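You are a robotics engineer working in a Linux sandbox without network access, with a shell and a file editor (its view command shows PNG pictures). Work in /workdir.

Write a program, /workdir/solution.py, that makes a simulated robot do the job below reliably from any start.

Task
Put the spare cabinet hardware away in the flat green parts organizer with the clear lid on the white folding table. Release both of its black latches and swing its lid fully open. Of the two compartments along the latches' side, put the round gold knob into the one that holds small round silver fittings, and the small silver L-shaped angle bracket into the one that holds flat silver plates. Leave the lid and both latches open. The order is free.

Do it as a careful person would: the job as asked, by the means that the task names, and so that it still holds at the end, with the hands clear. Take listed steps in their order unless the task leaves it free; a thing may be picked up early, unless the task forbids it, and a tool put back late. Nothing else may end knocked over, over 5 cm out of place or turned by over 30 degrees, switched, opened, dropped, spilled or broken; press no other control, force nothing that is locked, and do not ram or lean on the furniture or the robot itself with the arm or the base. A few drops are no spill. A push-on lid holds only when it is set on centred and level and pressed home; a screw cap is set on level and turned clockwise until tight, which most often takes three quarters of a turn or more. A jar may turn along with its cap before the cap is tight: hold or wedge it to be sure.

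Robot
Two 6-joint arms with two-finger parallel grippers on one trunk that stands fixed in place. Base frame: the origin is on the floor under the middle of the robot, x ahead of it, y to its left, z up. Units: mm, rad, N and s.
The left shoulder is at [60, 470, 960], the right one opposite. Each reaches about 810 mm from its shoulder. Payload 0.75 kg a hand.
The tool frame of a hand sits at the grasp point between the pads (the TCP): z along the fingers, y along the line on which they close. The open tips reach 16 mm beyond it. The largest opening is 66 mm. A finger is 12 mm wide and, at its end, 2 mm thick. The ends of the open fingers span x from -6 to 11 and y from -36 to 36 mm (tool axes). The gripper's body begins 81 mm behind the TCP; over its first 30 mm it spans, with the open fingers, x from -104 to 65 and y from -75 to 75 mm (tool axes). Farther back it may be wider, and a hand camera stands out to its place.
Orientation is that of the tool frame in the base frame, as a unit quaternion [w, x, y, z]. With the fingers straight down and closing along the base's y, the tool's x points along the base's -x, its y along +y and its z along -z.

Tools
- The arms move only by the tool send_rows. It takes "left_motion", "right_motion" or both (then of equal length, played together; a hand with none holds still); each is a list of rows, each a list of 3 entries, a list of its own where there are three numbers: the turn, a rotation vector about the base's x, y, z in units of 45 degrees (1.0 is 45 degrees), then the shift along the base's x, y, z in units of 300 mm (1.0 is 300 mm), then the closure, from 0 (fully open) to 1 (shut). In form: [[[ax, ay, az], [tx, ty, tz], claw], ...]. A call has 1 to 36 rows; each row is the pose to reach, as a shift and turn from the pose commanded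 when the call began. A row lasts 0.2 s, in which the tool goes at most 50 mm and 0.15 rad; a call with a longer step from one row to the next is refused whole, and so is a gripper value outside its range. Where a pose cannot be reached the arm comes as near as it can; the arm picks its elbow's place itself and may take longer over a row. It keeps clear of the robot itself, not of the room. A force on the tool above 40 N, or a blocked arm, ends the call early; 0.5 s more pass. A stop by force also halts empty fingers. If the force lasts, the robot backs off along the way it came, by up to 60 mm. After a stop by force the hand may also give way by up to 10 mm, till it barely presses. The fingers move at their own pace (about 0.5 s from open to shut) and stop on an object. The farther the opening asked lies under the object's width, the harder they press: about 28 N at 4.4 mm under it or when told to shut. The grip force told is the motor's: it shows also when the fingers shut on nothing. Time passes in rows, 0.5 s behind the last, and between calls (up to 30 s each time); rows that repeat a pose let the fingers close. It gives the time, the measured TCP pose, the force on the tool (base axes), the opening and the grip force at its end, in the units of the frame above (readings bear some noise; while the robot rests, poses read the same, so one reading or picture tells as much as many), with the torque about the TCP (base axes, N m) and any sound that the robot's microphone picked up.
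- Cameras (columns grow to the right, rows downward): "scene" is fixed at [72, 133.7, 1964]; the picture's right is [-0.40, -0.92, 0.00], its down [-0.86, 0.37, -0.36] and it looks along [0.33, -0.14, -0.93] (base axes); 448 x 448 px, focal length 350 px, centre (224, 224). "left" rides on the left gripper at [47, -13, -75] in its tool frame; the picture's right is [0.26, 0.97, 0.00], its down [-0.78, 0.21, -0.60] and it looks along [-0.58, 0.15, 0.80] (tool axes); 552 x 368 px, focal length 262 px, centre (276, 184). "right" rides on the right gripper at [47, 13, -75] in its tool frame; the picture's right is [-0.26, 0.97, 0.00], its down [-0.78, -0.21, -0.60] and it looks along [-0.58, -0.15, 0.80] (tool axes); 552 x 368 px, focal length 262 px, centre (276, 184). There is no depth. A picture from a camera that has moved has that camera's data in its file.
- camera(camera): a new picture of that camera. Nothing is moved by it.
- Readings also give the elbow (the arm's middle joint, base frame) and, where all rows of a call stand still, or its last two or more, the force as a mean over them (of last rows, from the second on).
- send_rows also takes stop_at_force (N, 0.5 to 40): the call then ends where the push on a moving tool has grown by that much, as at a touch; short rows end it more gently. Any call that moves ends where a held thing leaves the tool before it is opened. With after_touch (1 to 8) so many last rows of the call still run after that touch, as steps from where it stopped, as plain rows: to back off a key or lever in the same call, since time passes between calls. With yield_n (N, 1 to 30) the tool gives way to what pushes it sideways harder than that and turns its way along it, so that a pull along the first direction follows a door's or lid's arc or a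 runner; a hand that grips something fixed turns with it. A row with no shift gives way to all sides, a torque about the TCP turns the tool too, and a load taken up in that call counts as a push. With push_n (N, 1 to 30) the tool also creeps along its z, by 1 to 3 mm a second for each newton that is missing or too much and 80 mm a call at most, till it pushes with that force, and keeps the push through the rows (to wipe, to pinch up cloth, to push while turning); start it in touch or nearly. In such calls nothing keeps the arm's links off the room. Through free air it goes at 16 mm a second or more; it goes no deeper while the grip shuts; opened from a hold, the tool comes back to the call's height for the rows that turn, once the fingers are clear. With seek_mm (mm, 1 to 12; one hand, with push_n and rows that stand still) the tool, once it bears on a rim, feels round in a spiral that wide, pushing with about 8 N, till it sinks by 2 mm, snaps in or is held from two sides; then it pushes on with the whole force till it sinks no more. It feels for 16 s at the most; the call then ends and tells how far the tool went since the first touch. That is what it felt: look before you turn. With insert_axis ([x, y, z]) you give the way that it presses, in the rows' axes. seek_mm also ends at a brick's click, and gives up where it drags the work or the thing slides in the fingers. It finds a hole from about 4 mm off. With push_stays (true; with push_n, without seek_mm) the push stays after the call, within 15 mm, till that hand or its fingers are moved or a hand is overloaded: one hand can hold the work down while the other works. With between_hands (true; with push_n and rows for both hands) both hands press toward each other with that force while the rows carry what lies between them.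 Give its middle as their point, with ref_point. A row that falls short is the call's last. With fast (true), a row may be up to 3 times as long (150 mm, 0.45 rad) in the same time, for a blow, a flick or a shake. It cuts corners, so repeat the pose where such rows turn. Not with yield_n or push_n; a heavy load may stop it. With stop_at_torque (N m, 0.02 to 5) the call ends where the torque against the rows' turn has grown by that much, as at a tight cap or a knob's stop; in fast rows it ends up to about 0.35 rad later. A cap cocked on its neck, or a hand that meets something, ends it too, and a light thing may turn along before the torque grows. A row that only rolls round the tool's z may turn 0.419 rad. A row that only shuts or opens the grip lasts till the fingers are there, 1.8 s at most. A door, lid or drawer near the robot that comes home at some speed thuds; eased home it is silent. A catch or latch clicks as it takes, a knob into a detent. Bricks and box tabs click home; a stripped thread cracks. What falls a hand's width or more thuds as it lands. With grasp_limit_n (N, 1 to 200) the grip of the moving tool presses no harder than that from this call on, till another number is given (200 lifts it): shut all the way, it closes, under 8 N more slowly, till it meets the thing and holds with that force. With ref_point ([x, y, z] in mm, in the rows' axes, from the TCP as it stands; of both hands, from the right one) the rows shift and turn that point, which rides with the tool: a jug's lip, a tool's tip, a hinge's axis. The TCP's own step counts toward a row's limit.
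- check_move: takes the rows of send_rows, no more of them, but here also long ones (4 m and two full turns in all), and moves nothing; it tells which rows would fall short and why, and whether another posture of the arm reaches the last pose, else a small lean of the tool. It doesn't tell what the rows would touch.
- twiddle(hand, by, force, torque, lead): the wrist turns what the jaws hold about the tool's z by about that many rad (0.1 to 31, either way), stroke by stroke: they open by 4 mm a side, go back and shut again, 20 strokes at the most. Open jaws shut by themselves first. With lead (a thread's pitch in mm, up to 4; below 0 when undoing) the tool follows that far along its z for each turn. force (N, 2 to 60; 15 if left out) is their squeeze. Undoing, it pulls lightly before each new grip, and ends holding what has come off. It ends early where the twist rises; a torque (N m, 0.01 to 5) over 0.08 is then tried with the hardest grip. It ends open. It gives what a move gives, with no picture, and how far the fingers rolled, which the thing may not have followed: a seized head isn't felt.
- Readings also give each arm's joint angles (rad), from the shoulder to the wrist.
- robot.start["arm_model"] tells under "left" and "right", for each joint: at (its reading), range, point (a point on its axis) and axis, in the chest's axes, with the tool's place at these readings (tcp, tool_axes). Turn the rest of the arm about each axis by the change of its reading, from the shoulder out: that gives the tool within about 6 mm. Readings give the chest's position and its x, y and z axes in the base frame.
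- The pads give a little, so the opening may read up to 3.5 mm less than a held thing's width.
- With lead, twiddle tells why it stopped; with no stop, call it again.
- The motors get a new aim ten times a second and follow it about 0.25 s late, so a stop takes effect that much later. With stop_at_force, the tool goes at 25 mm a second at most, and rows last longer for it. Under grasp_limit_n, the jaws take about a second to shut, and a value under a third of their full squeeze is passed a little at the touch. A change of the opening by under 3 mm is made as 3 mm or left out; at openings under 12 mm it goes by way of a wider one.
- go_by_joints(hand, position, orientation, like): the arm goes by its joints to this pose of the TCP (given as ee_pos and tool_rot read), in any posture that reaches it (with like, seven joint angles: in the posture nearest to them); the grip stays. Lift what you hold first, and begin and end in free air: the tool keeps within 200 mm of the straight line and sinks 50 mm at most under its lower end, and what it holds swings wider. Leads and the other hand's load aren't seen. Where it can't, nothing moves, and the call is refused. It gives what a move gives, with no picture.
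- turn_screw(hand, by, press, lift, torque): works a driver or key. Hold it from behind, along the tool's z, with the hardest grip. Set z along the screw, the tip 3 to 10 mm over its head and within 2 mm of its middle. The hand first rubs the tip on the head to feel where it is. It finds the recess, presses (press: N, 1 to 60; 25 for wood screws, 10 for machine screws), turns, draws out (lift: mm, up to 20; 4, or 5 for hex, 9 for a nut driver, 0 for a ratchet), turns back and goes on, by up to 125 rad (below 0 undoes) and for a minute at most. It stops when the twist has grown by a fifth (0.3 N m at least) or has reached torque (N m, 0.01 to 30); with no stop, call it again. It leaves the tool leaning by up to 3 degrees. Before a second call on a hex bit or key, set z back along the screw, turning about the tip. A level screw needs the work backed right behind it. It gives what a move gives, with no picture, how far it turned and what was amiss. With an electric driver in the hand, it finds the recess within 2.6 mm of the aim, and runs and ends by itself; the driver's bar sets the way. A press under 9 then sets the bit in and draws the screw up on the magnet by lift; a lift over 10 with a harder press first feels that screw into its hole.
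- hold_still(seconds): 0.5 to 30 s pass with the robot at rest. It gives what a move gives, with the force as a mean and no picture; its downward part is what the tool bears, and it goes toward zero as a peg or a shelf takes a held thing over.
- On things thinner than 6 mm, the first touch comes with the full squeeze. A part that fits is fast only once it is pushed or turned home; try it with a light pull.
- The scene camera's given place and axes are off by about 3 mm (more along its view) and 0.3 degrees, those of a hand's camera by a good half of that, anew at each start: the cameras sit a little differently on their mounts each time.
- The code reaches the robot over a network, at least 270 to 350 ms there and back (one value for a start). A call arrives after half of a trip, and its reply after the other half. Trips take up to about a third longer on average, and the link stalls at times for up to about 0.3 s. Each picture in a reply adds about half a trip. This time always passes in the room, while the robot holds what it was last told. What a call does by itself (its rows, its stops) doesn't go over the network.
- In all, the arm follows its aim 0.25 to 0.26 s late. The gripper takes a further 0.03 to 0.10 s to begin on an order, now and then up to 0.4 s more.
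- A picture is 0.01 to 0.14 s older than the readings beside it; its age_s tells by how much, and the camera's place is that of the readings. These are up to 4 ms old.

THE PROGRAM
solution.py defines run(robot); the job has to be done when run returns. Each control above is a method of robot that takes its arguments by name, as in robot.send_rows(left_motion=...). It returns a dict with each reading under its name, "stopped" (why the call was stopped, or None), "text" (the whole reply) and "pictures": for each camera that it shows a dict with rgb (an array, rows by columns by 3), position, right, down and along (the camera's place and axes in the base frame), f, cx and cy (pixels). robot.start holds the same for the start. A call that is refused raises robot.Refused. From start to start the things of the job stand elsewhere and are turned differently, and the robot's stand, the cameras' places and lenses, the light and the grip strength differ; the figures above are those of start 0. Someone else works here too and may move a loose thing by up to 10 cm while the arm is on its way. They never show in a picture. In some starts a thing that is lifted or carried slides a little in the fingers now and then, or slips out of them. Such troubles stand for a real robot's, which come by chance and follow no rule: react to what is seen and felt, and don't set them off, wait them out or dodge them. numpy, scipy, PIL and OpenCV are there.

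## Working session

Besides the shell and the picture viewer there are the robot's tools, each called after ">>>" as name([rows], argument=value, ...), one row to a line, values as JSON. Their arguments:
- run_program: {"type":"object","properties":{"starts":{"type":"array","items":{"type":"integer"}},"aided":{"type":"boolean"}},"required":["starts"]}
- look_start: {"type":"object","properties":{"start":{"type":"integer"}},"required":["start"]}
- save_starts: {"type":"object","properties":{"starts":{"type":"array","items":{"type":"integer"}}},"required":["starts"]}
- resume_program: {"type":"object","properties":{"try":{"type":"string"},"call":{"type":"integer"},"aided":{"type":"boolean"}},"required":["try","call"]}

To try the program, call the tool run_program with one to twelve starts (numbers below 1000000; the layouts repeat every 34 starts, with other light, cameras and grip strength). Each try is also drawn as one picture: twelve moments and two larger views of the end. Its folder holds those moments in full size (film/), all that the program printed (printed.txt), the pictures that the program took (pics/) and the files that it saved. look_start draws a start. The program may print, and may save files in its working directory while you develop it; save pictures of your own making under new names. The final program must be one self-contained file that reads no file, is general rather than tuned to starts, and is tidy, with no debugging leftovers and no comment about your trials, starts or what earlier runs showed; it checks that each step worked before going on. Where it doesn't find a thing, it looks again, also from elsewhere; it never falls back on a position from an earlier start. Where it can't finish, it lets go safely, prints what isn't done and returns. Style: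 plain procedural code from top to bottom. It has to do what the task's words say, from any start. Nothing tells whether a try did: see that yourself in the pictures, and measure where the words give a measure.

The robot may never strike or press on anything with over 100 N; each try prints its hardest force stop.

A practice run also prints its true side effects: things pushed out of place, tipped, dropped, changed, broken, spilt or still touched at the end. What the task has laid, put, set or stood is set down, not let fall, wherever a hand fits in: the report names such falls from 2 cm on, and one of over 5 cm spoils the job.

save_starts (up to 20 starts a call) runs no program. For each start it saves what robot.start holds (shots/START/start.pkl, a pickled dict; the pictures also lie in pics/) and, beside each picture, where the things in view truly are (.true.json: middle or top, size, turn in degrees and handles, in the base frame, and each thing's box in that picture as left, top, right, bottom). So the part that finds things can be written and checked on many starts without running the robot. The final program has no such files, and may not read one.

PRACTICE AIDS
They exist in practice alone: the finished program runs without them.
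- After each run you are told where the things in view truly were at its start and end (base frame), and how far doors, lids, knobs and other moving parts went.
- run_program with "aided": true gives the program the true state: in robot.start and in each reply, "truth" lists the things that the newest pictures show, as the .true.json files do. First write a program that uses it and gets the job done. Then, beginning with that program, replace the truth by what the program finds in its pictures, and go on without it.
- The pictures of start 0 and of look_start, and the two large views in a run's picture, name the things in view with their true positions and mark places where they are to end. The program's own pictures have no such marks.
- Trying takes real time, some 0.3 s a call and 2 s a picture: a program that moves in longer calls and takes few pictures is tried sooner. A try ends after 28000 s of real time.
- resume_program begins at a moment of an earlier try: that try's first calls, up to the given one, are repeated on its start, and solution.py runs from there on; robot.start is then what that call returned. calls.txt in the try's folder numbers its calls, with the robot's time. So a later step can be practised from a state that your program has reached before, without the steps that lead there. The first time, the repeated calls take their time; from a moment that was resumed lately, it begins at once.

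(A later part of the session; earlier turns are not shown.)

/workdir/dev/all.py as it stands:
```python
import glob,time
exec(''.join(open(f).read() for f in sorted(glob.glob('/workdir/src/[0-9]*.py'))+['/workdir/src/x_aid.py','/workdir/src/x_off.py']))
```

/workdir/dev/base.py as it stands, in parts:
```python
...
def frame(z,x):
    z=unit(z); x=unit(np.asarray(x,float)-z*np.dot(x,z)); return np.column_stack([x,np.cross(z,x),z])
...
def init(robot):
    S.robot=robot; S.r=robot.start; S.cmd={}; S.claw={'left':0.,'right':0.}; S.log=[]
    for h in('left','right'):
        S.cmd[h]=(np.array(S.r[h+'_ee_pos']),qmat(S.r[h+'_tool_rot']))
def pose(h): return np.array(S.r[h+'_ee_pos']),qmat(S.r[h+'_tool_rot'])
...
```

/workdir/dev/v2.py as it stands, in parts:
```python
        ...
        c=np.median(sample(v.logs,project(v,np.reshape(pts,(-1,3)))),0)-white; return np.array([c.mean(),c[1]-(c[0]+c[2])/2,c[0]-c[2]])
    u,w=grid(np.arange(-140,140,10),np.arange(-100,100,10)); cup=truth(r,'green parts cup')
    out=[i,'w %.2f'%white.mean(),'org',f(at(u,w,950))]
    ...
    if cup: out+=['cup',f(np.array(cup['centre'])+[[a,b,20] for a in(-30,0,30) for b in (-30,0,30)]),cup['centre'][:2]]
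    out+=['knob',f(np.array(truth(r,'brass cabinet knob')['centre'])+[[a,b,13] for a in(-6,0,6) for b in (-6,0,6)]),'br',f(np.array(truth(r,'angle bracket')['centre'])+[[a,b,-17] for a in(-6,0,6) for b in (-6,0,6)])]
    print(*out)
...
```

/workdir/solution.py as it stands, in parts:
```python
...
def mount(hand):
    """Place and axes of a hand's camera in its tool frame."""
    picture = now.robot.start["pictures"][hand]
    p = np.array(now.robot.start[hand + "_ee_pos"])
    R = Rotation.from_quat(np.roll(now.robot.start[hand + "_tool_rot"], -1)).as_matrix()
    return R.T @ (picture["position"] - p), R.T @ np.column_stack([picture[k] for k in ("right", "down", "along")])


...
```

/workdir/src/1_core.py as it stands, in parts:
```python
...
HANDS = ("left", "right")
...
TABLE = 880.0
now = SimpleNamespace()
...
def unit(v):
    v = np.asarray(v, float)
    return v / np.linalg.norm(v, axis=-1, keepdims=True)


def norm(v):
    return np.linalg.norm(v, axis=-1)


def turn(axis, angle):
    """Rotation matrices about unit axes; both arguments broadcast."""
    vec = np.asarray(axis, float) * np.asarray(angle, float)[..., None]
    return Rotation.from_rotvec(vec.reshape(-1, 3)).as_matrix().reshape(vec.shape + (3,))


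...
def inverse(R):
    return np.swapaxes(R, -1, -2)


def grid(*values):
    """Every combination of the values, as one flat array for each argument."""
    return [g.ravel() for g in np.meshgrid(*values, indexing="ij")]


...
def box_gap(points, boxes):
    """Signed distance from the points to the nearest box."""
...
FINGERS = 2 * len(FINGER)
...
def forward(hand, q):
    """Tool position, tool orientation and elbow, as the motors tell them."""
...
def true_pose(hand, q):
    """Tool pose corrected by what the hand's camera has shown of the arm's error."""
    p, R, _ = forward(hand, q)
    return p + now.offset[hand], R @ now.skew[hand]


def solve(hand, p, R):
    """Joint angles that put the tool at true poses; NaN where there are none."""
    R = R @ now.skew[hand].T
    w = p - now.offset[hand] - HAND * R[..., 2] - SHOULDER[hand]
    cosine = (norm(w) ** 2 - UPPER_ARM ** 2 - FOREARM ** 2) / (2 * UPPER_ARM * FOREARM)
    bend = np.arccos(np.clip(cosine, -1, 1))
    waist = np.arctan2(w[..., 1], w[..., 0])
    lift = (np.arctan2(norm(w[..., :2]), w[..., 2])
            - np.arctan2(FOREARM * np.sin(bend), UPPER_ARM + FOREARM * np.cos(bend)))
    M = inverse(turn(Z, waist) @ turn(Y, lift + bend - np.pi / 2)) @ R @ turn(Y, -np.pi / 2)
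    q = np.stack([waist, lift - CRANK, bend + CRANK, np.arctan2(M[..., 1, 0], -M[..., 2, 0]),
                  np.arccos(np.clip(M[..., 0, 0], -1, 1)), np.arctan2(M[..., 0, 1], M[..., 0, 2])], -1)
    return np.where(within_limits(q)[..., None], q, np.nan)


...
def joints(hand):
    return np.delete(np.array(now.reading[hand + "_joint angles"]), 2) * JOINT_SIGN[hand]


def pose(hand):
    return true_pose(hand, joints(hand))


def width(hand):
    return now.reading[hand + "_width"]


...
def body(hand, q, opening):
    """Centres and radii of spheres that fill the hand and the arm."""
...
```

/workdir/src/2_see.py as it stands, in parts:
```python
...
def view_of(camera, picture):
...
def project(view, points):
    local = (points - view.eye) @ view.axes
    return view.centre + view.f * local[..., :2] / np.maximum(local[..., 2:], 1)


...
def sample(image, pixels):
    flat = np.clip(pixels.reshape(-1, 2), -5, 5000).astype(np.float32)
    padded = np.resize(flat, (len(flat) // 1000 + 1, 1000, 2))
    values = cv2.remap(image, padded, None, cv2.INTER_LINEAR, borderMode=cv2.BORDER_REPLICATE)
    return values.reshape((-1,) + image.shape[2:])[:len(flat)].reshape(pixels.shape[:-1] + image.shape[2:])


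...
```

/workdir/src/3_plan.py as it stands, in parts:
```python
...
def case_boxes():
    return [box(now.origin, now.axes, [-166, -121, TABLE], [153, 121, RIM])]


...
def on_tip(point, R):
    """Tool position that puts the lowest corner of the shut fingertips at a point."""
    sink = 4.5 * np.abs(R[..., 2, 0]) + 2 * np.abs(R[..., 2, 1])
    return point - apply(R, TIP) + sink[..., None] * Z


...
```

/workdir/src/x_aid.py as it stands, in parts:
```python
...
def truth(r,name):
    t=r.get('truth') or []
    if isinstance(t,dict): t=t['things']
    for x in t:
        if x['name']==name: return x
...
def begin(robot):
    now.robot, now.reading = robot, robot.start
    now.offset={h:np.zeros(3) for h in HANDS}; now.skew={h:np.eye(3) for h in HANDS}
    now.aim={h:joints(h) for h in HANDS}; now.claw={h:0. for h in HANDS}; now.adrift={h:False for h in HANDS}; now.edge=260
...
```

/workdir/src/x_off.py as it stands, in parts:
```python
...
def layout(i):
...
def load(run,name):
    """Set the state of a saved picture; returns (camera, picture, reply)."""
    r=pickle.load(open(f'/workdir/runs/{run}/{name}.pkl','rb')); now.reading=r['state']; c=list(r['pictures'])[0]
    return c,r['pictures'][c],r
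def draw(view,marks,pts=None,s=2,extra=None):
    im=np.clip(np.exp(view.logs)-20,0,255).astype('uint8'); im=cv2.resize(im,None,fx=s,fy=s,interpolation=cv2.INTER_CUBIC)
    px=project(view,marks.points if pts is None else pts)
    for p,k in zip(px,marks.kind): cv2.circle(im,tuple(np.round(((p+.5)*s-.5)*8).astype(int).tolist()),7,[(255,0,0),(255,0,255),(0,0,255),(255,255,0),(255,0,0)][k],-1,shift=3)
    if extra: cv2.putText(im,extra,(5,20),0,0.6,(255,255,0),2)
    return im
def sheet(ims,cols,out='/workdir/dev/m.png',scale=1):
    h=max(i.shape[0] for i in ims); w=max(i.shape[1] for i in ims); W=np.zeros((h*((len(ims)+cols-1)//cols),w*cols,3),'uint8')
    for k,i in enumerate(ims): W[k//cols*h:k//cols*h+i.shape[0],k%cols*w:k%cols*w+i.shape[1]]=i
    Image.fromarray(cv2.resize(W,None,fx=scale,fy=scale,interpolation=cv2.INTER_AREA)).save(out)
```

View /workdir/dev/m.png

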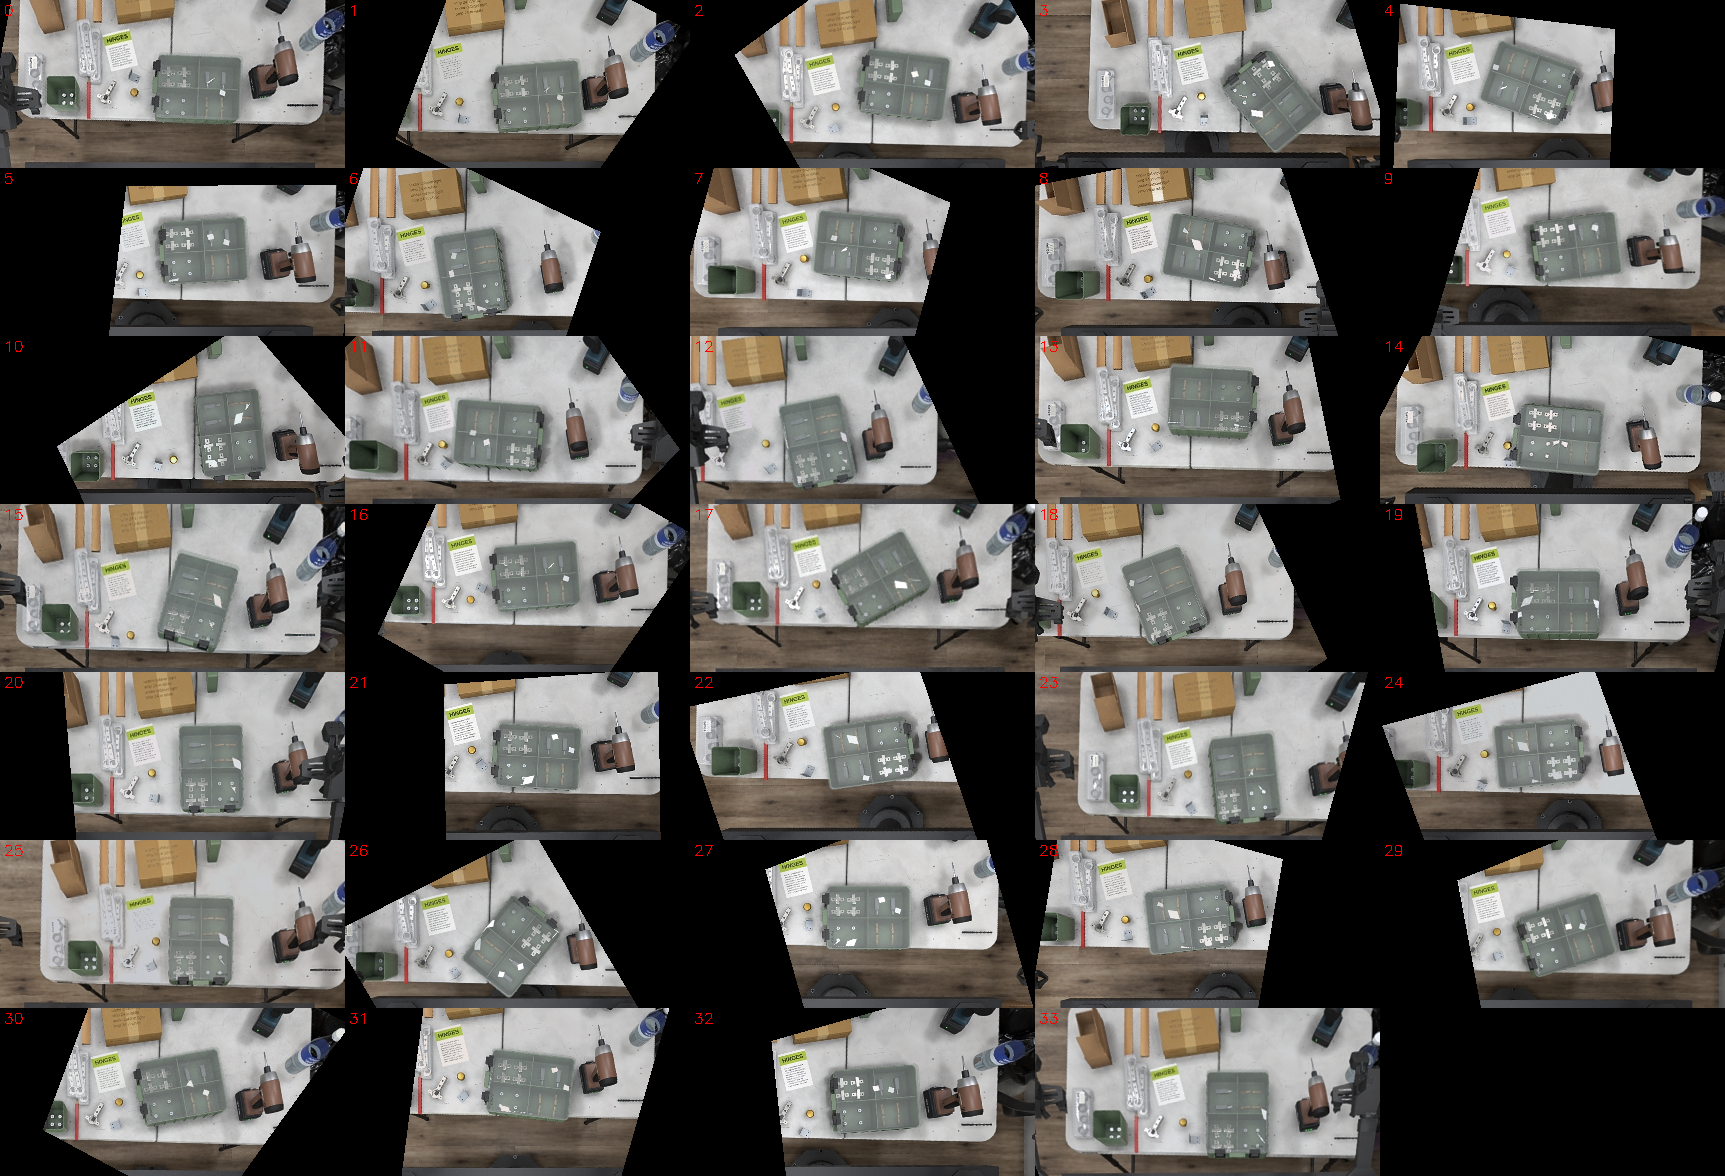

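```bash
cd /workdir; cat > dev/v3.py <<'E'
exec(open('/workdir/dev/all.py').read())
ims=[]
for i in (1,5,8,11,22,24,28,30):
    r=layout(i); pic=now.robot.start['pictures']['scene']; v=view_of('scene',pic)
    y,x=np.meshgrid(np.arange(90,-90,-.75),np.arange(-100,200,.75),indexing='ij')
    im=sample(pic['rgb'],project(v,now.driver[0]+np.stack([x,y,0*x+1071],-1)@now.driver[1].T)).copy()
    for g in range(-100,200,50): im[::4,int((g+100)/.75)]=[255,0,0]
    for g in (-30,0,30): im[int((90-g)/.75),::4]=[255,0,0]
    ims.append(im)
for i in (4,7,5,21):
    for h in HANDS:
        r=layout(i); ims.append(cv2.resize(now.robot.start['pictures'][h]['rgb'],(360,240)))
sheet(ims,4)
E
python dev/v3.py
```

```text
(no output)
```

View /workdir/dev/m.png

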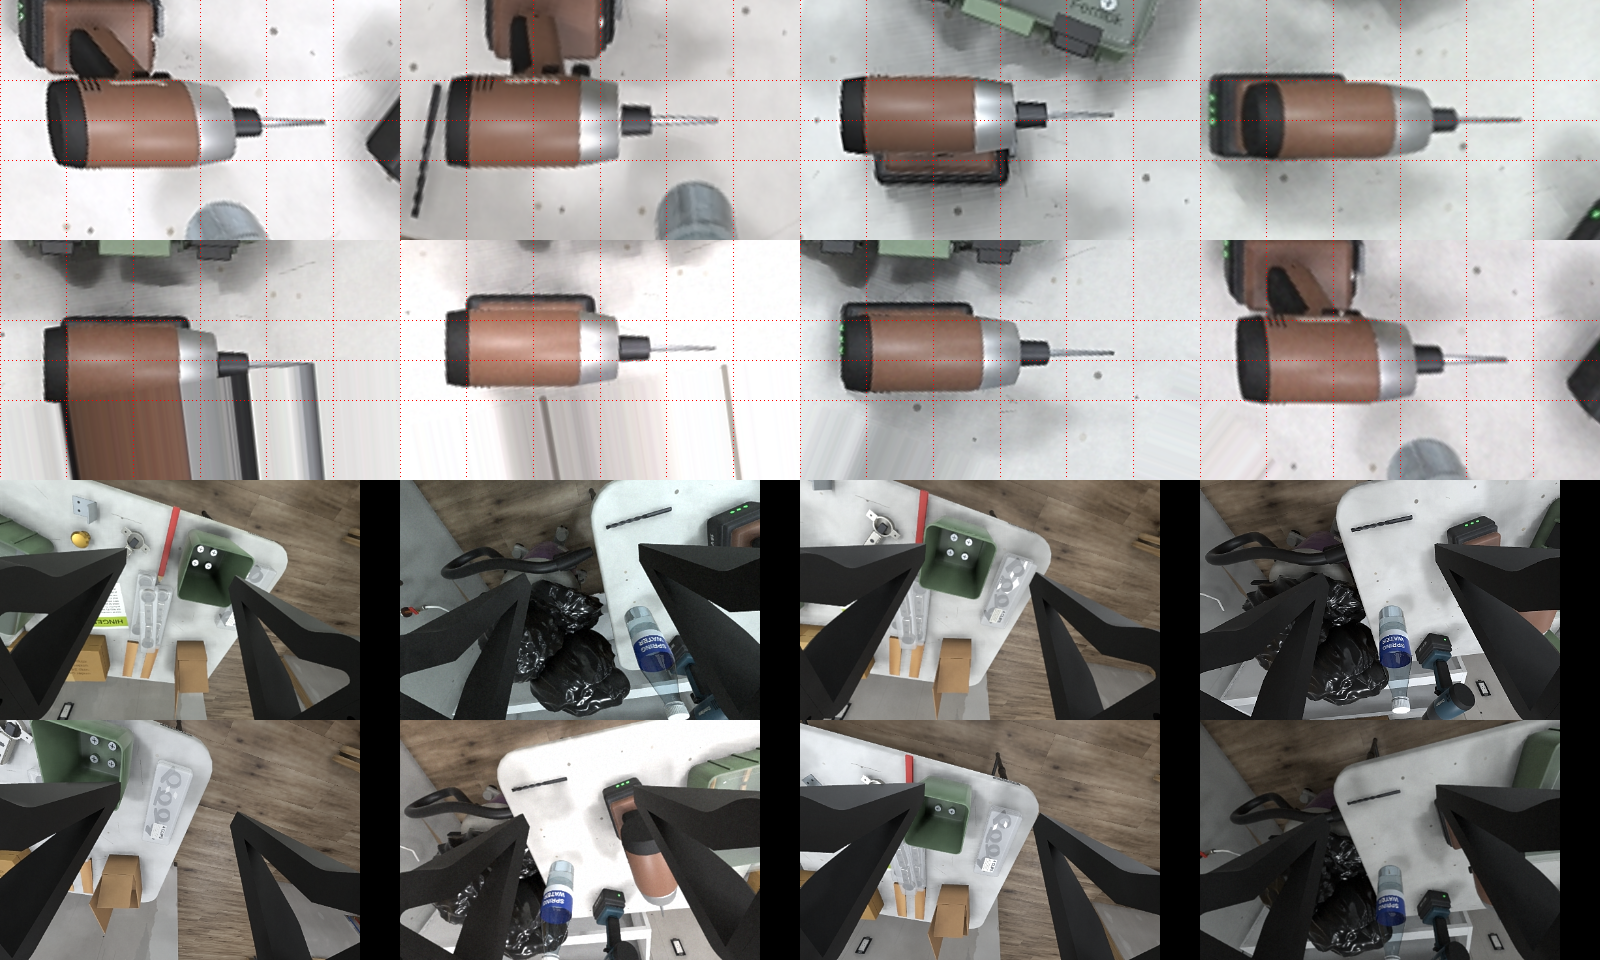

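```bash
cd /workdir; python - <<'E'
s=open('src/1_core.py').read()
s=s.replace("""    p, R, _ = forward(hand, q)
    return p + now.offset[hand], R @ now.skew[hand]
""","""    p, R, _ = forward(hand, q + now.bias[hand])
    return p + now.offset[hand], R
""")
s=s.replace("""    R = R @ now.skew[hand].T
    w = p""","""    w = p""")
s=s.replace("""np.arctan2(M[..., 0, 1], M[..., 0, 2])], -1)
""","""np.arctan2(M[..., 0, 1], M[..., 0, 2])], -1)
    q -= now.bias[hand]
""")
open('src/1_core.py','w').write(s)
s=open('src/x_aid.py').read()
s=s.replace("now.skew={h:np.eye(3) for h in HANDS}","now.bias={h:np.zeros(6) for h in HANDS}")
open('src/x_aid.py','w').write(s)
E
cat > dev/v4.py <<'E'
exec(open('/workdir/dev/all.py').read())
ims=[]
for st in (1,3,7,15,22,30):
    layout(st)
    for n in ['l8']:
        h,pic,r=load(f'014_start{st}',n); v=view_of(h,pic); b=truth(r,'angle bracket'); c=np.array(b['centre']); A=turn(Z,np.radians(b['yaw']))
        y,x=np.meshgrid(np.arange(40,-40,-.25),np.arange(-40,40,.25),indexing='ij')
        im=sample(pic['rgb'],project(v,c+np.stack([x,y,0*x-18],-1)@A.T)).copy()
        im[::40,::4]=[255,0,0]; im[::4,::40]=[255,0,0]; ims.append(im)
for st in (3,7,22,30):
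    layout(st)
    h,pic,r=load(f'014_start{st}','l6'); ims.append(cv2.resize(pic['rgb'][:160,200:360],(320,320),interpolation=cv2.INTER_CUBIC))
sheet(ims,5)
E
python dev/v4.py
```

```text
(no output)
```

View /workdir/dev/m.png

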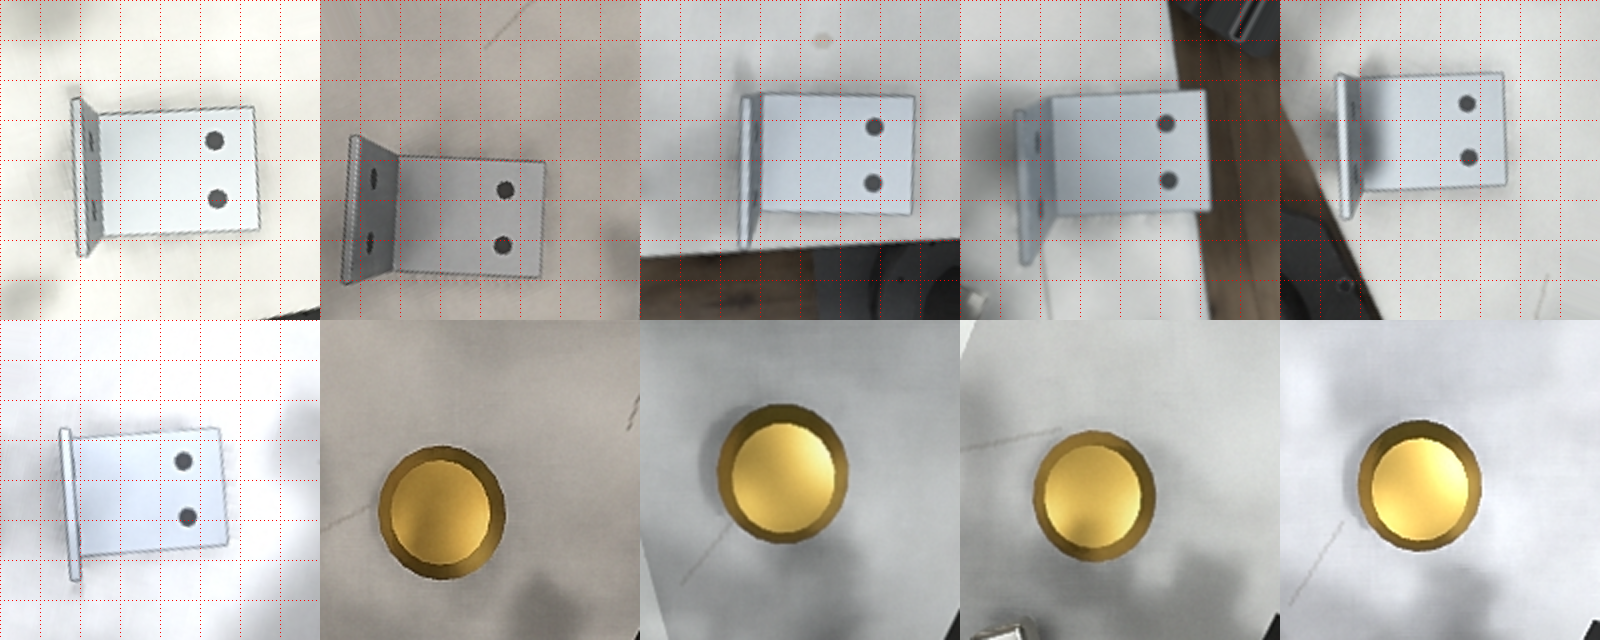

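```bash
cd /workdir; cat > src/2_see.py <<'E'


# ---------------------------------------------------------------- pictures

def mount(hand):
    """Place and axes of a hand's camera in its tool frame."""
    picture = now.robot.start["pictures"][hand]
    p = np.array(now.robot.start[hand + "_ee_pos"])
    R = Rotation.from_quat(np.roll(now.robot.start[hand + "_tool_rot"], -1)).as_matrix()
    return R.T @ (picture["position"] - p), R.T @ camera_axes(picture)


def camera_axes(picture):
    return Rotation.from_matrix(np.column_stack([picture[k] for k in ("right", "down", "along")])).as_matrix()


def view_of(camera, picture):
    """A picture with its camera, the pixels that no arm covers, and its tints against the white table."""
    arms = {hand: body(hand, joints(hand), width(hand)) for hand in HANDS}
    if camera == "scene":
        eye, axes = np.array(picture["position"]), camera_axes(picture)
    else:
        (p, R), (place, axes) = pose(camera), mount(camera)
        eye, axes = p + R @ place, R @ axes
        arms[camera] = arms[camera][0][:FINGERS], arms[camera][1][:FINGERS] - 8
    logs = np.log(picture["rgb"].astype(np.float32) + 20)
    view = SimpleNamespace(eye=eye, axes=axes, f=picture["f"], size=np.array(logs.shape[1::-1]),
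                           centre=np.array([picture["cx"], picture["cy"]]) - 0.5)
    pixels = np.stack(np.meshgrid(*(np.arange(1.5, n, 4) for n in view.size)), -1)
    centres, radii = (np.concatenate(part) for part in zip(*arms.values()))
    along = rays(view, pixels) @ (centres - eye).T
    clear = ~np.any((norm(centres - eye) ** 2 - along ** 2 < (radii + 10) ** 2) & (along > 0), -1)
    view.clear = cv2.resize(clear.astype(np.float32), view.size.tolist())
    on_table = clear & np.all(np.abs(on_level(view, pixels, TABLE)[..., :2] - [480, 0]) < [200, 500], -1)
    colours = sample(logs, pixels[on_table if on_table.sum() > 200 else clear])
    logs -= np.median(colours[colours.sum(-1) >= np.percentile(colours.sum(-1), 70)], 0)
    view.light, view.warm = logs.mean(-1), logs[..., 0] - logs[..., 2]
    view.green = logs[..., 1] - (logs[..., 0] + logs[..., 2]) / 2
    return view


def look(camera):
    return view_of(camera, now.robot.camera(camera=camera)["pictures"][camera])


def project(view, points):
    local = (points - view.eye) @ view.axes
    return view.centre + view.f * local[..., :2] / np.maximum(local[..., 2:], 1)


def rays(view, pixels):
    flat = (np.asarray(pixels, float) - view.centre) / view.f
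    return unit(np.concatenate([flat, np.ones_like(flat[..., :1])], -1) @ view.axes.T)


def on_level(view, pixels, z):
    ray = rays(view, pixels)
    return view.eye + ray * (z - view.eye[2]) / np.minimum(ray[..., 2:], -1e-3)


def sample(image, pixels):
    flat = np.clip(pixels.reshape(-1, 2), -5, 5000).astype(np.float32)
    padded = np.resize(flat, (len(flat) // 1000 + 1, 1000, 2))
    values = cv2.remap(image, padded, None, cv2.INTER_LINEAR, borderMode=cv2.BORDER_REPLICATE)
    return values.reshape((-1,) + image.shape[2:])[:len(flat)].reshape(pixels.shape[:-1] + image.shape[2:])


def in_sight(view, points):
    """Whether points are in the picture and not behind an arm."""
    pixels = project(view, points)
    return np.all((pixels > 2) & (pixels < view.size - 3), -1) & (sample(view.clear, pixels) > 0.5)


def ray_depths(view, pixels, boxes):
    """How far the pixels' rays go to each of the boxes; inf where they miss."""
    ray, depths = rays(view, pixels), []
    for centre, axes, half in boxes:
        ends = (np.array([-half, half])[:, None] - (view.eye - centre) @ axes) / (ray @ axes + 1e-12)
        near, far = ends.min(0).max(-1), ends.max(0).min(-1)
        depths.append(np.where((near < far) & (far > 0), near, np.inf))
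    return np.stack(depths, -1)


# ---------------------------------------------------------------- finding things by colour and shape

# For light, green and warm: the tint rises from nothing to full, stays, and falls off again.
TINTS = {
    "case": [(-1.1, -0.8, -0.3, -0.15), (0.008, 0.025, 0.09, 0.14), (-0.14, -0.08, 0.06, 0.12)],
    "cup": [(-9, -8, -0.5, -0.3), (0.05, 0.1, 0.3, 0.4), (-0.25, -0.15, 0.15, 0.25)],
    "brown": [(-1.6, -1.2, -0.2, 0), (-0.16, -0.12, -0.035, -0.015), (0.1, 0.2, 0.5, 0.6)],
    "black": [(-9, -8, -1.0, -0.6), (-0.15, -0.08, 0.05, 0.1), (-0.3, -0.2, 0.1, 0.2)],
    "gold": [(-9, -8, 8, 9), (0.06, 0.12, 0.3, 0.4), (0.3, 0.5, 8, 9)],
    "steel": [(-1.2, -0.8, 8, 9), (-0.06, -0.03, 0.015, 0.03), (-0.3, -0.2, -0.06, -0.025)],
    "white": [(-0.45, -0.3, 8, 9), (-0.04, -0.025, 0.02, 0.03), (-0.07, -0.04, 0.08, 0.14)]}


def tint(view, name):
    """How much each pixel looks like the named colour, from 0 to 1."""
    channels = view.light, cv2.GaussianBlur(view.green, (0, 0), 0.9), cv2.GaussianBlur(view.warm, (0, 0), 0.9)
    return np.prod([np.interp(c, steps, [0, 1, 1, 0]) for c, steps in zip(channels, TINTS[name])], 0).astype(np.float32)


def block(low, high):
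    return np.stack(grid(*zip(low, high)), -1).astype(float)


def drum(axis, middle, radius, half):
    """Corner points of a cylinder along a coordinate axis (0, 1 or 2)."""
    angle, end = grid(np.arange(12) * np.pi / 6, [-half, half])
    return np.roll(np.stack([end, radius * np.cos(angle), radius * np.sin(angle)], -1), axis, -1) + middle


def placed(points, spot):
    """Points of a thing that stands on the table at spot (x, y, yaw)."""
    return points @ turn(Z, spot[2]).T + [spot[0], spot[1], TABLE]


def match(view, layers, shape, spot):
    """Area in square mm that speaks for the shape at the spot, less the area that speaks against it."""
    parts = [project(view, placed(points, spot)) for _, _, points in shape]
    low = np.maximum(np.floor(np.concatenate(parts).min(0)), 0).astype(int)
    high = np.minimum(np.ceil(np.concatenate(parts).max(0)) + 1, view.size).astype(int)
    if np.any(high <= low):
        return 0.0
    labels = np.zeros((high - low)[::-1], np.uint8)
    for k, pixels in enumerate(parts):
        cv2.fillConvexPoly(labels, cv2.convexHull(np.int32(8 * (pixels - low))), k + 1, shift=3)
    total = np.take_along_axis(layers[:, low[1]:high[1], low[0]:high[0]], labels[None], 0).sum()
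    return total * (norm(placed(shape[-1][2], spot).mean(0) - view.eye) / view.f) ** 2


def locate(views, shape, allowed, turns=12, peaks=5):
    """Best spot for a shape, and its match.

    A shape lists convex parts (tint, weight, corners), painted in this order. The first one
    is a halo in which the thing's main tint counts against it.
    """
    name, extent = shape[0][0], np.ptp(shape[0][2][:, :2], axis=0).min()
    spots, fields = [], []
    for view in views:
        tints = {part[0]: tint(view, part[0]) for part in shape}
        layers = [weight * (tints[part] - (0.35 if weight > 0 else 0)) for part, weight, _ in shape]
        fields.append(np.stack([0 * view.clear] + layers) * view.clear)
        x, y = np.meshgrid(np.arange(200, 720, 4.0), np.arange(-720, 720, 4.0))
        points = np.stack([x, y, 0 * x + TABLE + shape[-1][2][:, 2].mean()], -1)
        seen = sample(tints[name], project(view, points)) * in_sight(view, points) * allowed(points)
        heat = cv2.GaussianBlur(seen, (0, 0), extent / 24) - 0.7 * cv2.GaussianBlur(seen, (0, 0), extent / 8)
        for _ in range(peaks):
            here = points.reshape(-1, 3)[heat.argmax()]
            spots += [[here[0], here[1], 2 * np.pi * k / turns] for k in range(turns)]
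            heat[norm(points - here) < extent / 2] = -1
    random, best = np.random.default_rng(0), []
    for scale in (1, 1, 0.6, 0.4, 0.25, 0.15, 0.08, 0.04, 0):
        best += [(sum(match(view, layers, shape, spot) for view, layers in zip(views, fields)), tuple(spot))
                 for spot in spots if allowed(np.array([spot[0], spot[1], TABLE]))]
        best = sorted(best, reverse=True)[:4 + int(20 * scale)]
        spots = [spot + scale * random.normal(size=3) * [extent / 8, extent / 8, 0.3]
                 for _, spot in best for _ in range(140 // len(best))]
    return (np.array(best[0][1]), best[0][0]) if best else (np.zeros(3), 0.0)


ORGANIZER = [("case", -0.7, block([-185, -145, 0], [185, 145, 95])), ("case", 1, block([-160, -118, 0], [155, 118, 95])),
             ("black", 3, block([145, -85, 92], [168, -45, 98])), ("black", 3, block([145, 45, 92], [168, 85, 98]))]
DRIVER = [("brown", -0.3, block([-75, -50, 185], [75, 50, 197])), ("brown", 0, block([-50, -35, 0], [55, 35, 165])),
          ("black", 1, drum(0, [-56, 0, 191], 29, 8)), ("brown", -1, drum(0, [50, 0, 191], 28, 14)),
          ("brown", 1, drum(0, [-6, 0, 191], 31, 41))]
CUP = [("cup", -0.5, block([-70, -70, 0], [70, 70, 110])),
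       ("cup", 1, np.concatenate([block([-42, -42, 0], [42, 42, 0]), block([-52, -52, 110], [52, 52, 110])]))]
KNOB = [("gold", -1, drum(2, [0, 0, 14], 30, 14)), ("gold", 1, drum(2, [0, 0, 3], 10, 3)),
        ("gold", 1, drum(2, [0, 0, 21], 15, 5))]
BRACKET = [("steel", -0.7, block([-32, -27, 0], [32, 27, 40])), ("steel", 1, block([-20, -15, 0], [20, 15, 2])),
           ("black", 4, drum(2, [10, -7, 2], 2.2, 0)), ("black", 4, drum(2, [10, 7, 2], 2.2, 0)),
           ("steel", 1, block([-20, -15, 0], [-18, 15, 40]))]


# ---------------------------------------------------------------- fitting the organizer to edges

BLACK, TAB, CASE, RIDGE = range(4)


def box_edges(shape, spacing, inset=0.0):
    """Points along the edges of a box, and the edges' directions."""
    centre, axes, half = shape
    points, ways = [], []
    for k in range(2 if inset else 3):
        reach = half[k] - max(inset, min(1.5, half[k]))
        along, a, b = grid(np.linspace(-reach, reach, int(2 * reach / spacing) + 1), [-1, 1], [-1, 1])
        local = np.roll(np.stack([along, a * half[(k + 1) % 3], b * half[(k + 2) % 3]], -1), k, -1)
        points.append(centre + local @ axes.T)
        ways.append(np.tile(axes[:, k], (len(along), 1)))
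    return np.concatenate(points), np.concatenate(ways)


def outline(view, parts, ridges=()):
    """Visible points on the outlines of (kind, box) parts and on ridge lines, with outward image normals."""
    found = [box_edges(shape, 7, 28) if kind == CASE else box_edges(shape, 3) for kind, shape in parts]
    found += [(np.linspace(a, b, 36), np.tile(unit(b - a), (36, 1))) for a, b in ridges]
    kinds = np.array([kind for kind, _ in parts] + [RIDGE] * len(ridges))
    kind = np.repeat(kinds, [len(points) for points, _ in found])
    points, ways = (np.concatenate(part) for part in zip(*found))
    pixels = project(view, points)
    normal = unit(project(view, points + ways) - pixels + 1e-9)[:, ::-1] * [1, -1]
    boxes = [shape for _, shape in parts]
    seen = []
    for sign in (-1, 1):
        depths = ray_depths(view, pixels + 0.5 * sign * normal, boxes)
        seen.append(np.where(np.isfinite(depths.min(-1)), kinds[depths.argmin(-1)], -1))
    inner, outer = seen[0] == kind, seen[1] == kind
    keep = ((inner != outer) | (kind == RIDGE)) & in_sight(view, points)
    keep &= ray_depths(view, pixels, boxes).min(-1) > norm(points - view.eye) - 3
    normal[outer] *= -1
    return SimpleNamespace(points=points[keep], normal=normal[keep], kind=kind[keep])


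def contrast(view, marks, pixels, blur):
    """How well the picture shows each mark's edge at pixels (..., mark, 2); about 1 for a clear one."""
    channels = {BLACK: -view.light / 0.35, TAB: view.green / 0.035, CASE: view.green / 0.025,
                RIDGE: (view.light + 3 * view.green) / 0.12}
    value = np.zeros(pixels.shape[:-1], np.float32)
    for kind in np.unique(marks.kind):
        image, mine = cv2.GaussianBlur(channels[kind], (0, 0), blur), marks.kind == kind
        here, step = pixels[..., mine, :], (0.6 + 1.3 * blur) * marks.normal[mine]
        if kind == RIDGE:
            step = step + 2 * view.f / norm(marks.points[mine] - view.eye)[:, None] * marks.normal[mine]
            value[..., mine] = sample(image, here) - np.maximum(sample(image, here - step), sample(image, here + step))
        else:
            value[..., mine] = sample(image, here - step) - sample(image, here + step)
    return value


def support(view, marks, points, blur=1.0):
    """Mean edge support for the marks when they lie at points (..., mark, 3)."""
    pixels = project(view, points)
    inside = np.all((pixels > 0) & (pixels < view.size - 1), -1)
    return (np.clip(contrast(view, marks, pixels, blur), -0.3, 1) * inside).sum(-1) / max(len(marks.kind), 10)


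def moved(points, pivot, motion):
    """Points turned about the pivot by motion[:3] and shifted by motion[3:]; motions may be stacked."""
    R = Rotation.from_rotvec(motion[..., :3]).as_matrix()
    return (points - pivot) @ inverse(R) + (pivot + motion[..., None, 3:])


def displaced(view, pivot, motion):
    """The view from which the model looks as it would after the motion."""
    R = Rotation.from_rotvec(motion[:3]).as_matrix()
    other = SimpleNamespace(**vars(view))
    other.eye, other.axes = pivot + R.T @ (view.eye - pivot - motion[3:]), R.T @ view.axes
    return other


def refine(view, model, pivot, motions, shares):
    """Pull the model onto the nearest edges. Returns the motions' shares and their edge support."""
    for span in (6.0, 3.5, 2.0, 2.0):
        marks = outline(displaced(view, pivot, shares @ motions), *model)
        if len(marks.kind) < 12:
            return shares, 0.0
        steps = np.arange(-span, span + 0.1, 0.25)
        start = project(view, moved(marks.points, pivot, shares @ motions))
        profile = contrast(view, marks, start + steps[:, None, None] * marks.normal, 0.9)
        best = (profile * np.exp(-0.5 * (steps[:, None] / (1.5 * span)) ** 2)).argmax(0)
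        trust = np.clip(profile.max(0), 0, 1) ** 2 * (np.abs(steps[best]) < span - 0.1)
        goal = start + steps[best, None] * marks.normal
        for _ in range(5):
            trial = shares @ motions + np.vstack([np.zeros(6), 1e-3 * motions])
            miss = ((project(view, moved(marks.points, pivot, trial)) - goal) * marks.normal).sum(-1)
            slope = (miss[1:] - miss[0]) / 1e-3
            weight = 0.3 * trust / (1 + (miss[0] / (0.3 * span)) ** 2) ** 2
            shares = shares - np.linalg.solve((slope * weight) @ slope.T + np.eye(len(shares)),
                                              (slope * weight) @ miss[0] + shares)
    return shares, support(view, marks, moved(marks.points, pivot, shares @ motions))


def align(view, model, pivot, motions):
    """Shares of some likely motions about the pivot that lay the model on the picture's edges."""
    marks, count = outline(view, *model), len(motions)
    if len(marks.kind) < 12:
        return np.zeros(count), 0.0
    every = len(marks.kind) // 150 + 1
    marks = SimpleNamespace(**{name: value[::every] for name, value in vars(marks).items()})
    random = np.random.default_rng(0)
    tries = random.normal(size=(6000, count)) * random.uniform(0.4, 1.5, (6000, 1))
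    tries = tries @ motions @ np.linalg.pinv(motions)
    for blur, jitter in ((4.0, 0.25), (2.5, 0.12), (1.5, 0)):
        value = support(view, marks, moved(marks.points, pivot, tries @ motions), blur) - 0.002 * norm(tries) ** 2
        tries = tries[np.argsort(-value)[:60]]
        if jitter:
            tries = np.concatenate([tries, np.repeat(tries, 40, 0) + jitter * random.normal(size=(2400, count))])
    return max((refine(view, model, pivot, motions, tries[k]) for k in (0, 3, 12)), key=lambda fit: fit[1])
E
python - <<'E'
s=open('/workdir/src/x_off.py').read()
s=s.replace("im=np.clip(np.exp(view.logs)-20,0,255).astype('uint8');","im=rgb_of(view);")
s+='''
def rgb_of(view):
    g=view.light+view.green*2/3; m=view.light-view.green/3
    return np.clip(np.exp(np.stack([m+view.warm/2,g,m-view.warm/2],-1))*230-20,0,255).astype('uint8')
def wrap(a): return (a+180)%360-180
'''
open('/workdir/src/x_off.py','w').write(s)
E
cat > dev/v5.py <<'E'
exec(open('/workdir/dev/all.py').read())
anywhere=lambda p:np.ones(p.shape[:-1],bool)
for i in range(34):
    r=layout(i); V={c:view_of(c,p) for c,p in now.robot.start['pictures'].items()}; t=time.time(); out=[i]
    def rep(name,res,c,yaw,per=360):
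        s,m=res; out.append('%s %5d'%(name,m)+(' (%3.0f %3.0f %4.0f)'%(s[0]-c[0],s[1]-c[1],(np.degrees(s[2])-yaw+per/2)%per-per/2) if c is not None else ' at %3.0f %3.0f %3.0f'%(s[0],s[1],wrap(np.degrees(s[2])))))
    rep('org',locate([V['scene']],ORGANIZER,anywhere,24,1),now.origin,np.degrees(np.arctan2(now.axes[1,0],now.axes[0,0])))
    free=lambda p:box_gap(p*[1,1,0]+[0,0,900],case_boxes())>5
    rep('drv',locate([V['scene']],DRIVER,free,12,3),now.driver and now.driver[0],10)
    rep('cup',locate([V['scene'],V['left']],CUP,free,3,3),truth(r,'green parts cup')['centre'],0,90)
    rep('knob',locate([V['scene']],KNOB,free,1),truth(r,'brass cabinet knob')['centre'],0,1)
    b=truth(r,'angle bracket'); rep('br',locate([V['scene']],BRACKET,free,12,8),b['centre'],b['yaw'])
    print(*out,'%.1fs'%(time.time()-t))
E
python dev/v5.py
```

```text
0 org 38716 (  3 -12 -179) drv  3545 (  8  -2    4) cup 14048 ( -2  -4    0) knob   316 (  0  -4    0) br   628 (  0  -4   -2) 1.1s
1 org 39836 (  1 -11 -178) drv  3332 (  9   1    1) cup  8662 ( -3  -8    0) knob   456 (  3   1    0) br   639 (  3   1    3) 1.3s
2 org 38296 ( -1 -18 -179) drv  3817 (  1  -1    1) cup 11176 (  5 -21    2) knob   345 (  6  -4   -0) br   593 (  5  -4  178) 1.2s
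3 org 41026 ( -8   3 -179) drv  4140 ( -2   6    1) cup 15750 ( -7   1   -2) knob   216 ( -2   2    0) br   421 ( -5   3   -2) 1.1s
4 org 37920 ( -1  -6    1) drv  4082 (-49  54   -3) cup 11487 (  4  -9   -8) knob   372 ( -2  -4   -0) br   827 ( -1  -4    1) 1.3s
5 org 37499 ( -1  -4  180) drv  3464 (  0   3    1) cup 10349 (-30 -17    0) knob   261 (  2  -1   -0) br   377 (  2  -0   -1) 1.2s
6 org 36015 ( -0   0 -180) drv  3748 at 375 -147  11 cup  9681 (  6 -10  -18) knob   299 ( -7   2   -0) br   788 ( -6   0    1) 1.3s
7 org 35857 ( -5   1    0) drv  2238 ( -2   1   -3) cup 15376 (  1  -2   -1) knob   315 ( -3   5    0) br   809 ( -2   4   -1) 1.3s
8 org 34521 ( -1   9  179) drv  3999 ( -3   0   -0) cup 15529 (  2   2   -3) knob   392 ( -5   6   -0) br   860 ( -4   5    2) 1.2s
9 org 35555 (  7  -3  180) drv  3039 (  4   8    1) cup  9404 (  5   5   -1) knob   219 (  6   4   -0) br   515 (  5   4    2) 1.1s
10 org 43805 (  3   1    1) drv  3441 (  5   1   -2) cup 19280 (  2  -8   -4) knob    89 (  3  -0   -0) br   473 (  1  -1    3) 1.2s
11 org 34805 ( -4   5  179) drv  3372 (  7   4    0) cup 17793 ( -2  -3    1) knob   240 ( -0   6   -0) br   386 (317 -715  -13) 1.2s
12 org 36768 (  2  -0 -179) drv  3684 at 384 -45  13 cup 17641 (  1  -4    1) knob   167 ( -2   0    0) br   554 ( -4  -0    0) 1.2s
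13 org 42833 (  3   3    0) drv  3887 ( 11   9    2) cup 16339 (  9   1    4) knob   380 (  5   6   -0) br   461 (  6   4   -1) 1.2s
14 org 43675 ( -3   5   -0) drv  3289 ( -6   5   -2) cup 15059 ( -1  15    0) knob   339 ( -4   4    0) br   461 ( 14  -3  155) 1.2s
15 org 36249 (  6  -0 -180) drv  3294 (  7   9   -0) cup 19092 ( -1  -2    2) knob   198 ( -1  -0    0) br   782 ( -1   3    2) 1.1s
16 org 39187 ( -5 -12 -179) drv  3971 ( -1   4    3) cup 10527 ( -5  -8   -4) knob   374 ( -1  -2    0) br   462 ( -3  -1   -5) 1.3s
17 org 38892 ( -8  -4 -178) drv  3441 (  7   8    0) cup 10547 (-12  -3    1) knob   127 ( -2   2    0) br   280 ( -4   2    1) 1.1s
18 org 35129 (  4   4 -179) drv  3597 at 437 -92  11 cup  6846 (-10 -30   10) knob   142 ( -1   3    0) br   699 ( -1   3    2) 1.2s
19 org 36564 ( -3  -2   -0) drv  2959 (  9   1   -4) cup 11277 (  1   7   -1) knob   420 ( -3  -4   -0) br   788 ( -3  -3   -4) 1.2s
20 org 37894 ( 15   3  180) drv  3116 (  9  18  -70) cup 21552 (  7  -4   -1) knob   269 ( 11   4    0) br   515 (  8   3   -2) 1.2s
21 org 35575 ( -8  -3 -179) drv  3906 ( -1   9    1) cup  7236 ( -2  13    1) knob   494 ( -6   5   -0) br   780 ( -6   4   -0) 1.2s
22 org 34640 ( -4   2 -180) drv  4070 ( -2  -4    1) cup 14411 ( -5  16    1) knob   375 ( -3  -2   -0) br   606 ( -3  -3    1) 1.3s
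23 org 37548 (  7   2  178) drv  2687 (-47  49 -109) cup 13467 ( -1  26   -6) knob   212 ( -1  -4   -0) br   587 (  0  -3   -0) 1.2s
24 org 23955 ( -4   6    1) drv  4383 ( -4  11    1) cup 12418 ( -2 -16   -3) knob   334 ( -3  14   -0) br    71 ( -6  15    9) 1.3s
25 org 35971 (  9   5 -180) drv  3656 (-15  29  -80) cup 18740 (  1  -6   -4) knob   231 (  6   5    0) br   223 (204 -697   21) 1.1s
26 org 39117 (  5   1    1) drv  4296 (  2   4    0) cup 15151 ( -7  13    5) knob   352 (  4   3   -0) br   501 (  4   4   -1) 1.3s
27 org 36329 (  2  -2  180) drv  3765 (  3   8    1) cup  4848 ( 38  15    4) knob   472 (  5   6    0) br   799 (  4   5   -2) 1.2s
28 org 34448 ( -6  -0    1) drv  4097 ( -0   8    0) cup 15139 ( -3   3   -8) knob   337 ( -5   5    0) br   568 ( -4   7   -1) 1.3s
29 org 40303 (  9 -27  179) drv  3143 (  3  -1    0) cup  8791 (  8   4   -1) knob   386 (  4  -2    0) br   599 (  3  -3    1) 1.1s
30 org 37172 ( -5 -12  179) drv  3597 ( -4   5    4) cup 10216 (  8   2   -0) knob   355 ( -2  -6   -0) br   672 ( -3  -4    1) 1.3s
31 org 36803 (  2   1   -0) drv  3693 ( -7  14  -83) cup  7312 ( -8 -22   -0) knob   384 (  2   1    0) br   687 (  2   1   -1) 1.2s
32 org 38769 (  1  -2 -179) drv  3385 (  4  11    1) cup  8453 ( 10   5   -0) knob   497 (  4   5    0) br   599 (  4   4    0) 1.1s
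33 org 36004 ( 11  -5  180) drv  3444 ( -6   7  -57) cup 16380 ( -4   3   -6) knob   180 ( -7  -3    0) br   528 (384 -724 -122) 1.1s
```

```bash
cd /workdir; cat > dev/v6.py <<'E'
exec(open('/workdir/dev/all.py').read())
ims=[]
for i in (20,24,25,31):
    r=layout(i); v=view_of('scene',now.robot.start['pictures']['scene'])
    ims+=[(rgb_of(v)*(0.5+0.5*v.clear[...,None])).astype('uint8'),(255*np.stack([tint(v,'brown'),tint(v,'case'),tint(v,'black')],-1)).astype('uint8'),(255*np.stack([tint(v,'gold'),0.4*tint(v,'white'),tint(v,'steel')],-1)).astype('uint8')]
sheet(ims,3)
E
python dev/v6.py
```

```text
(no output)
```

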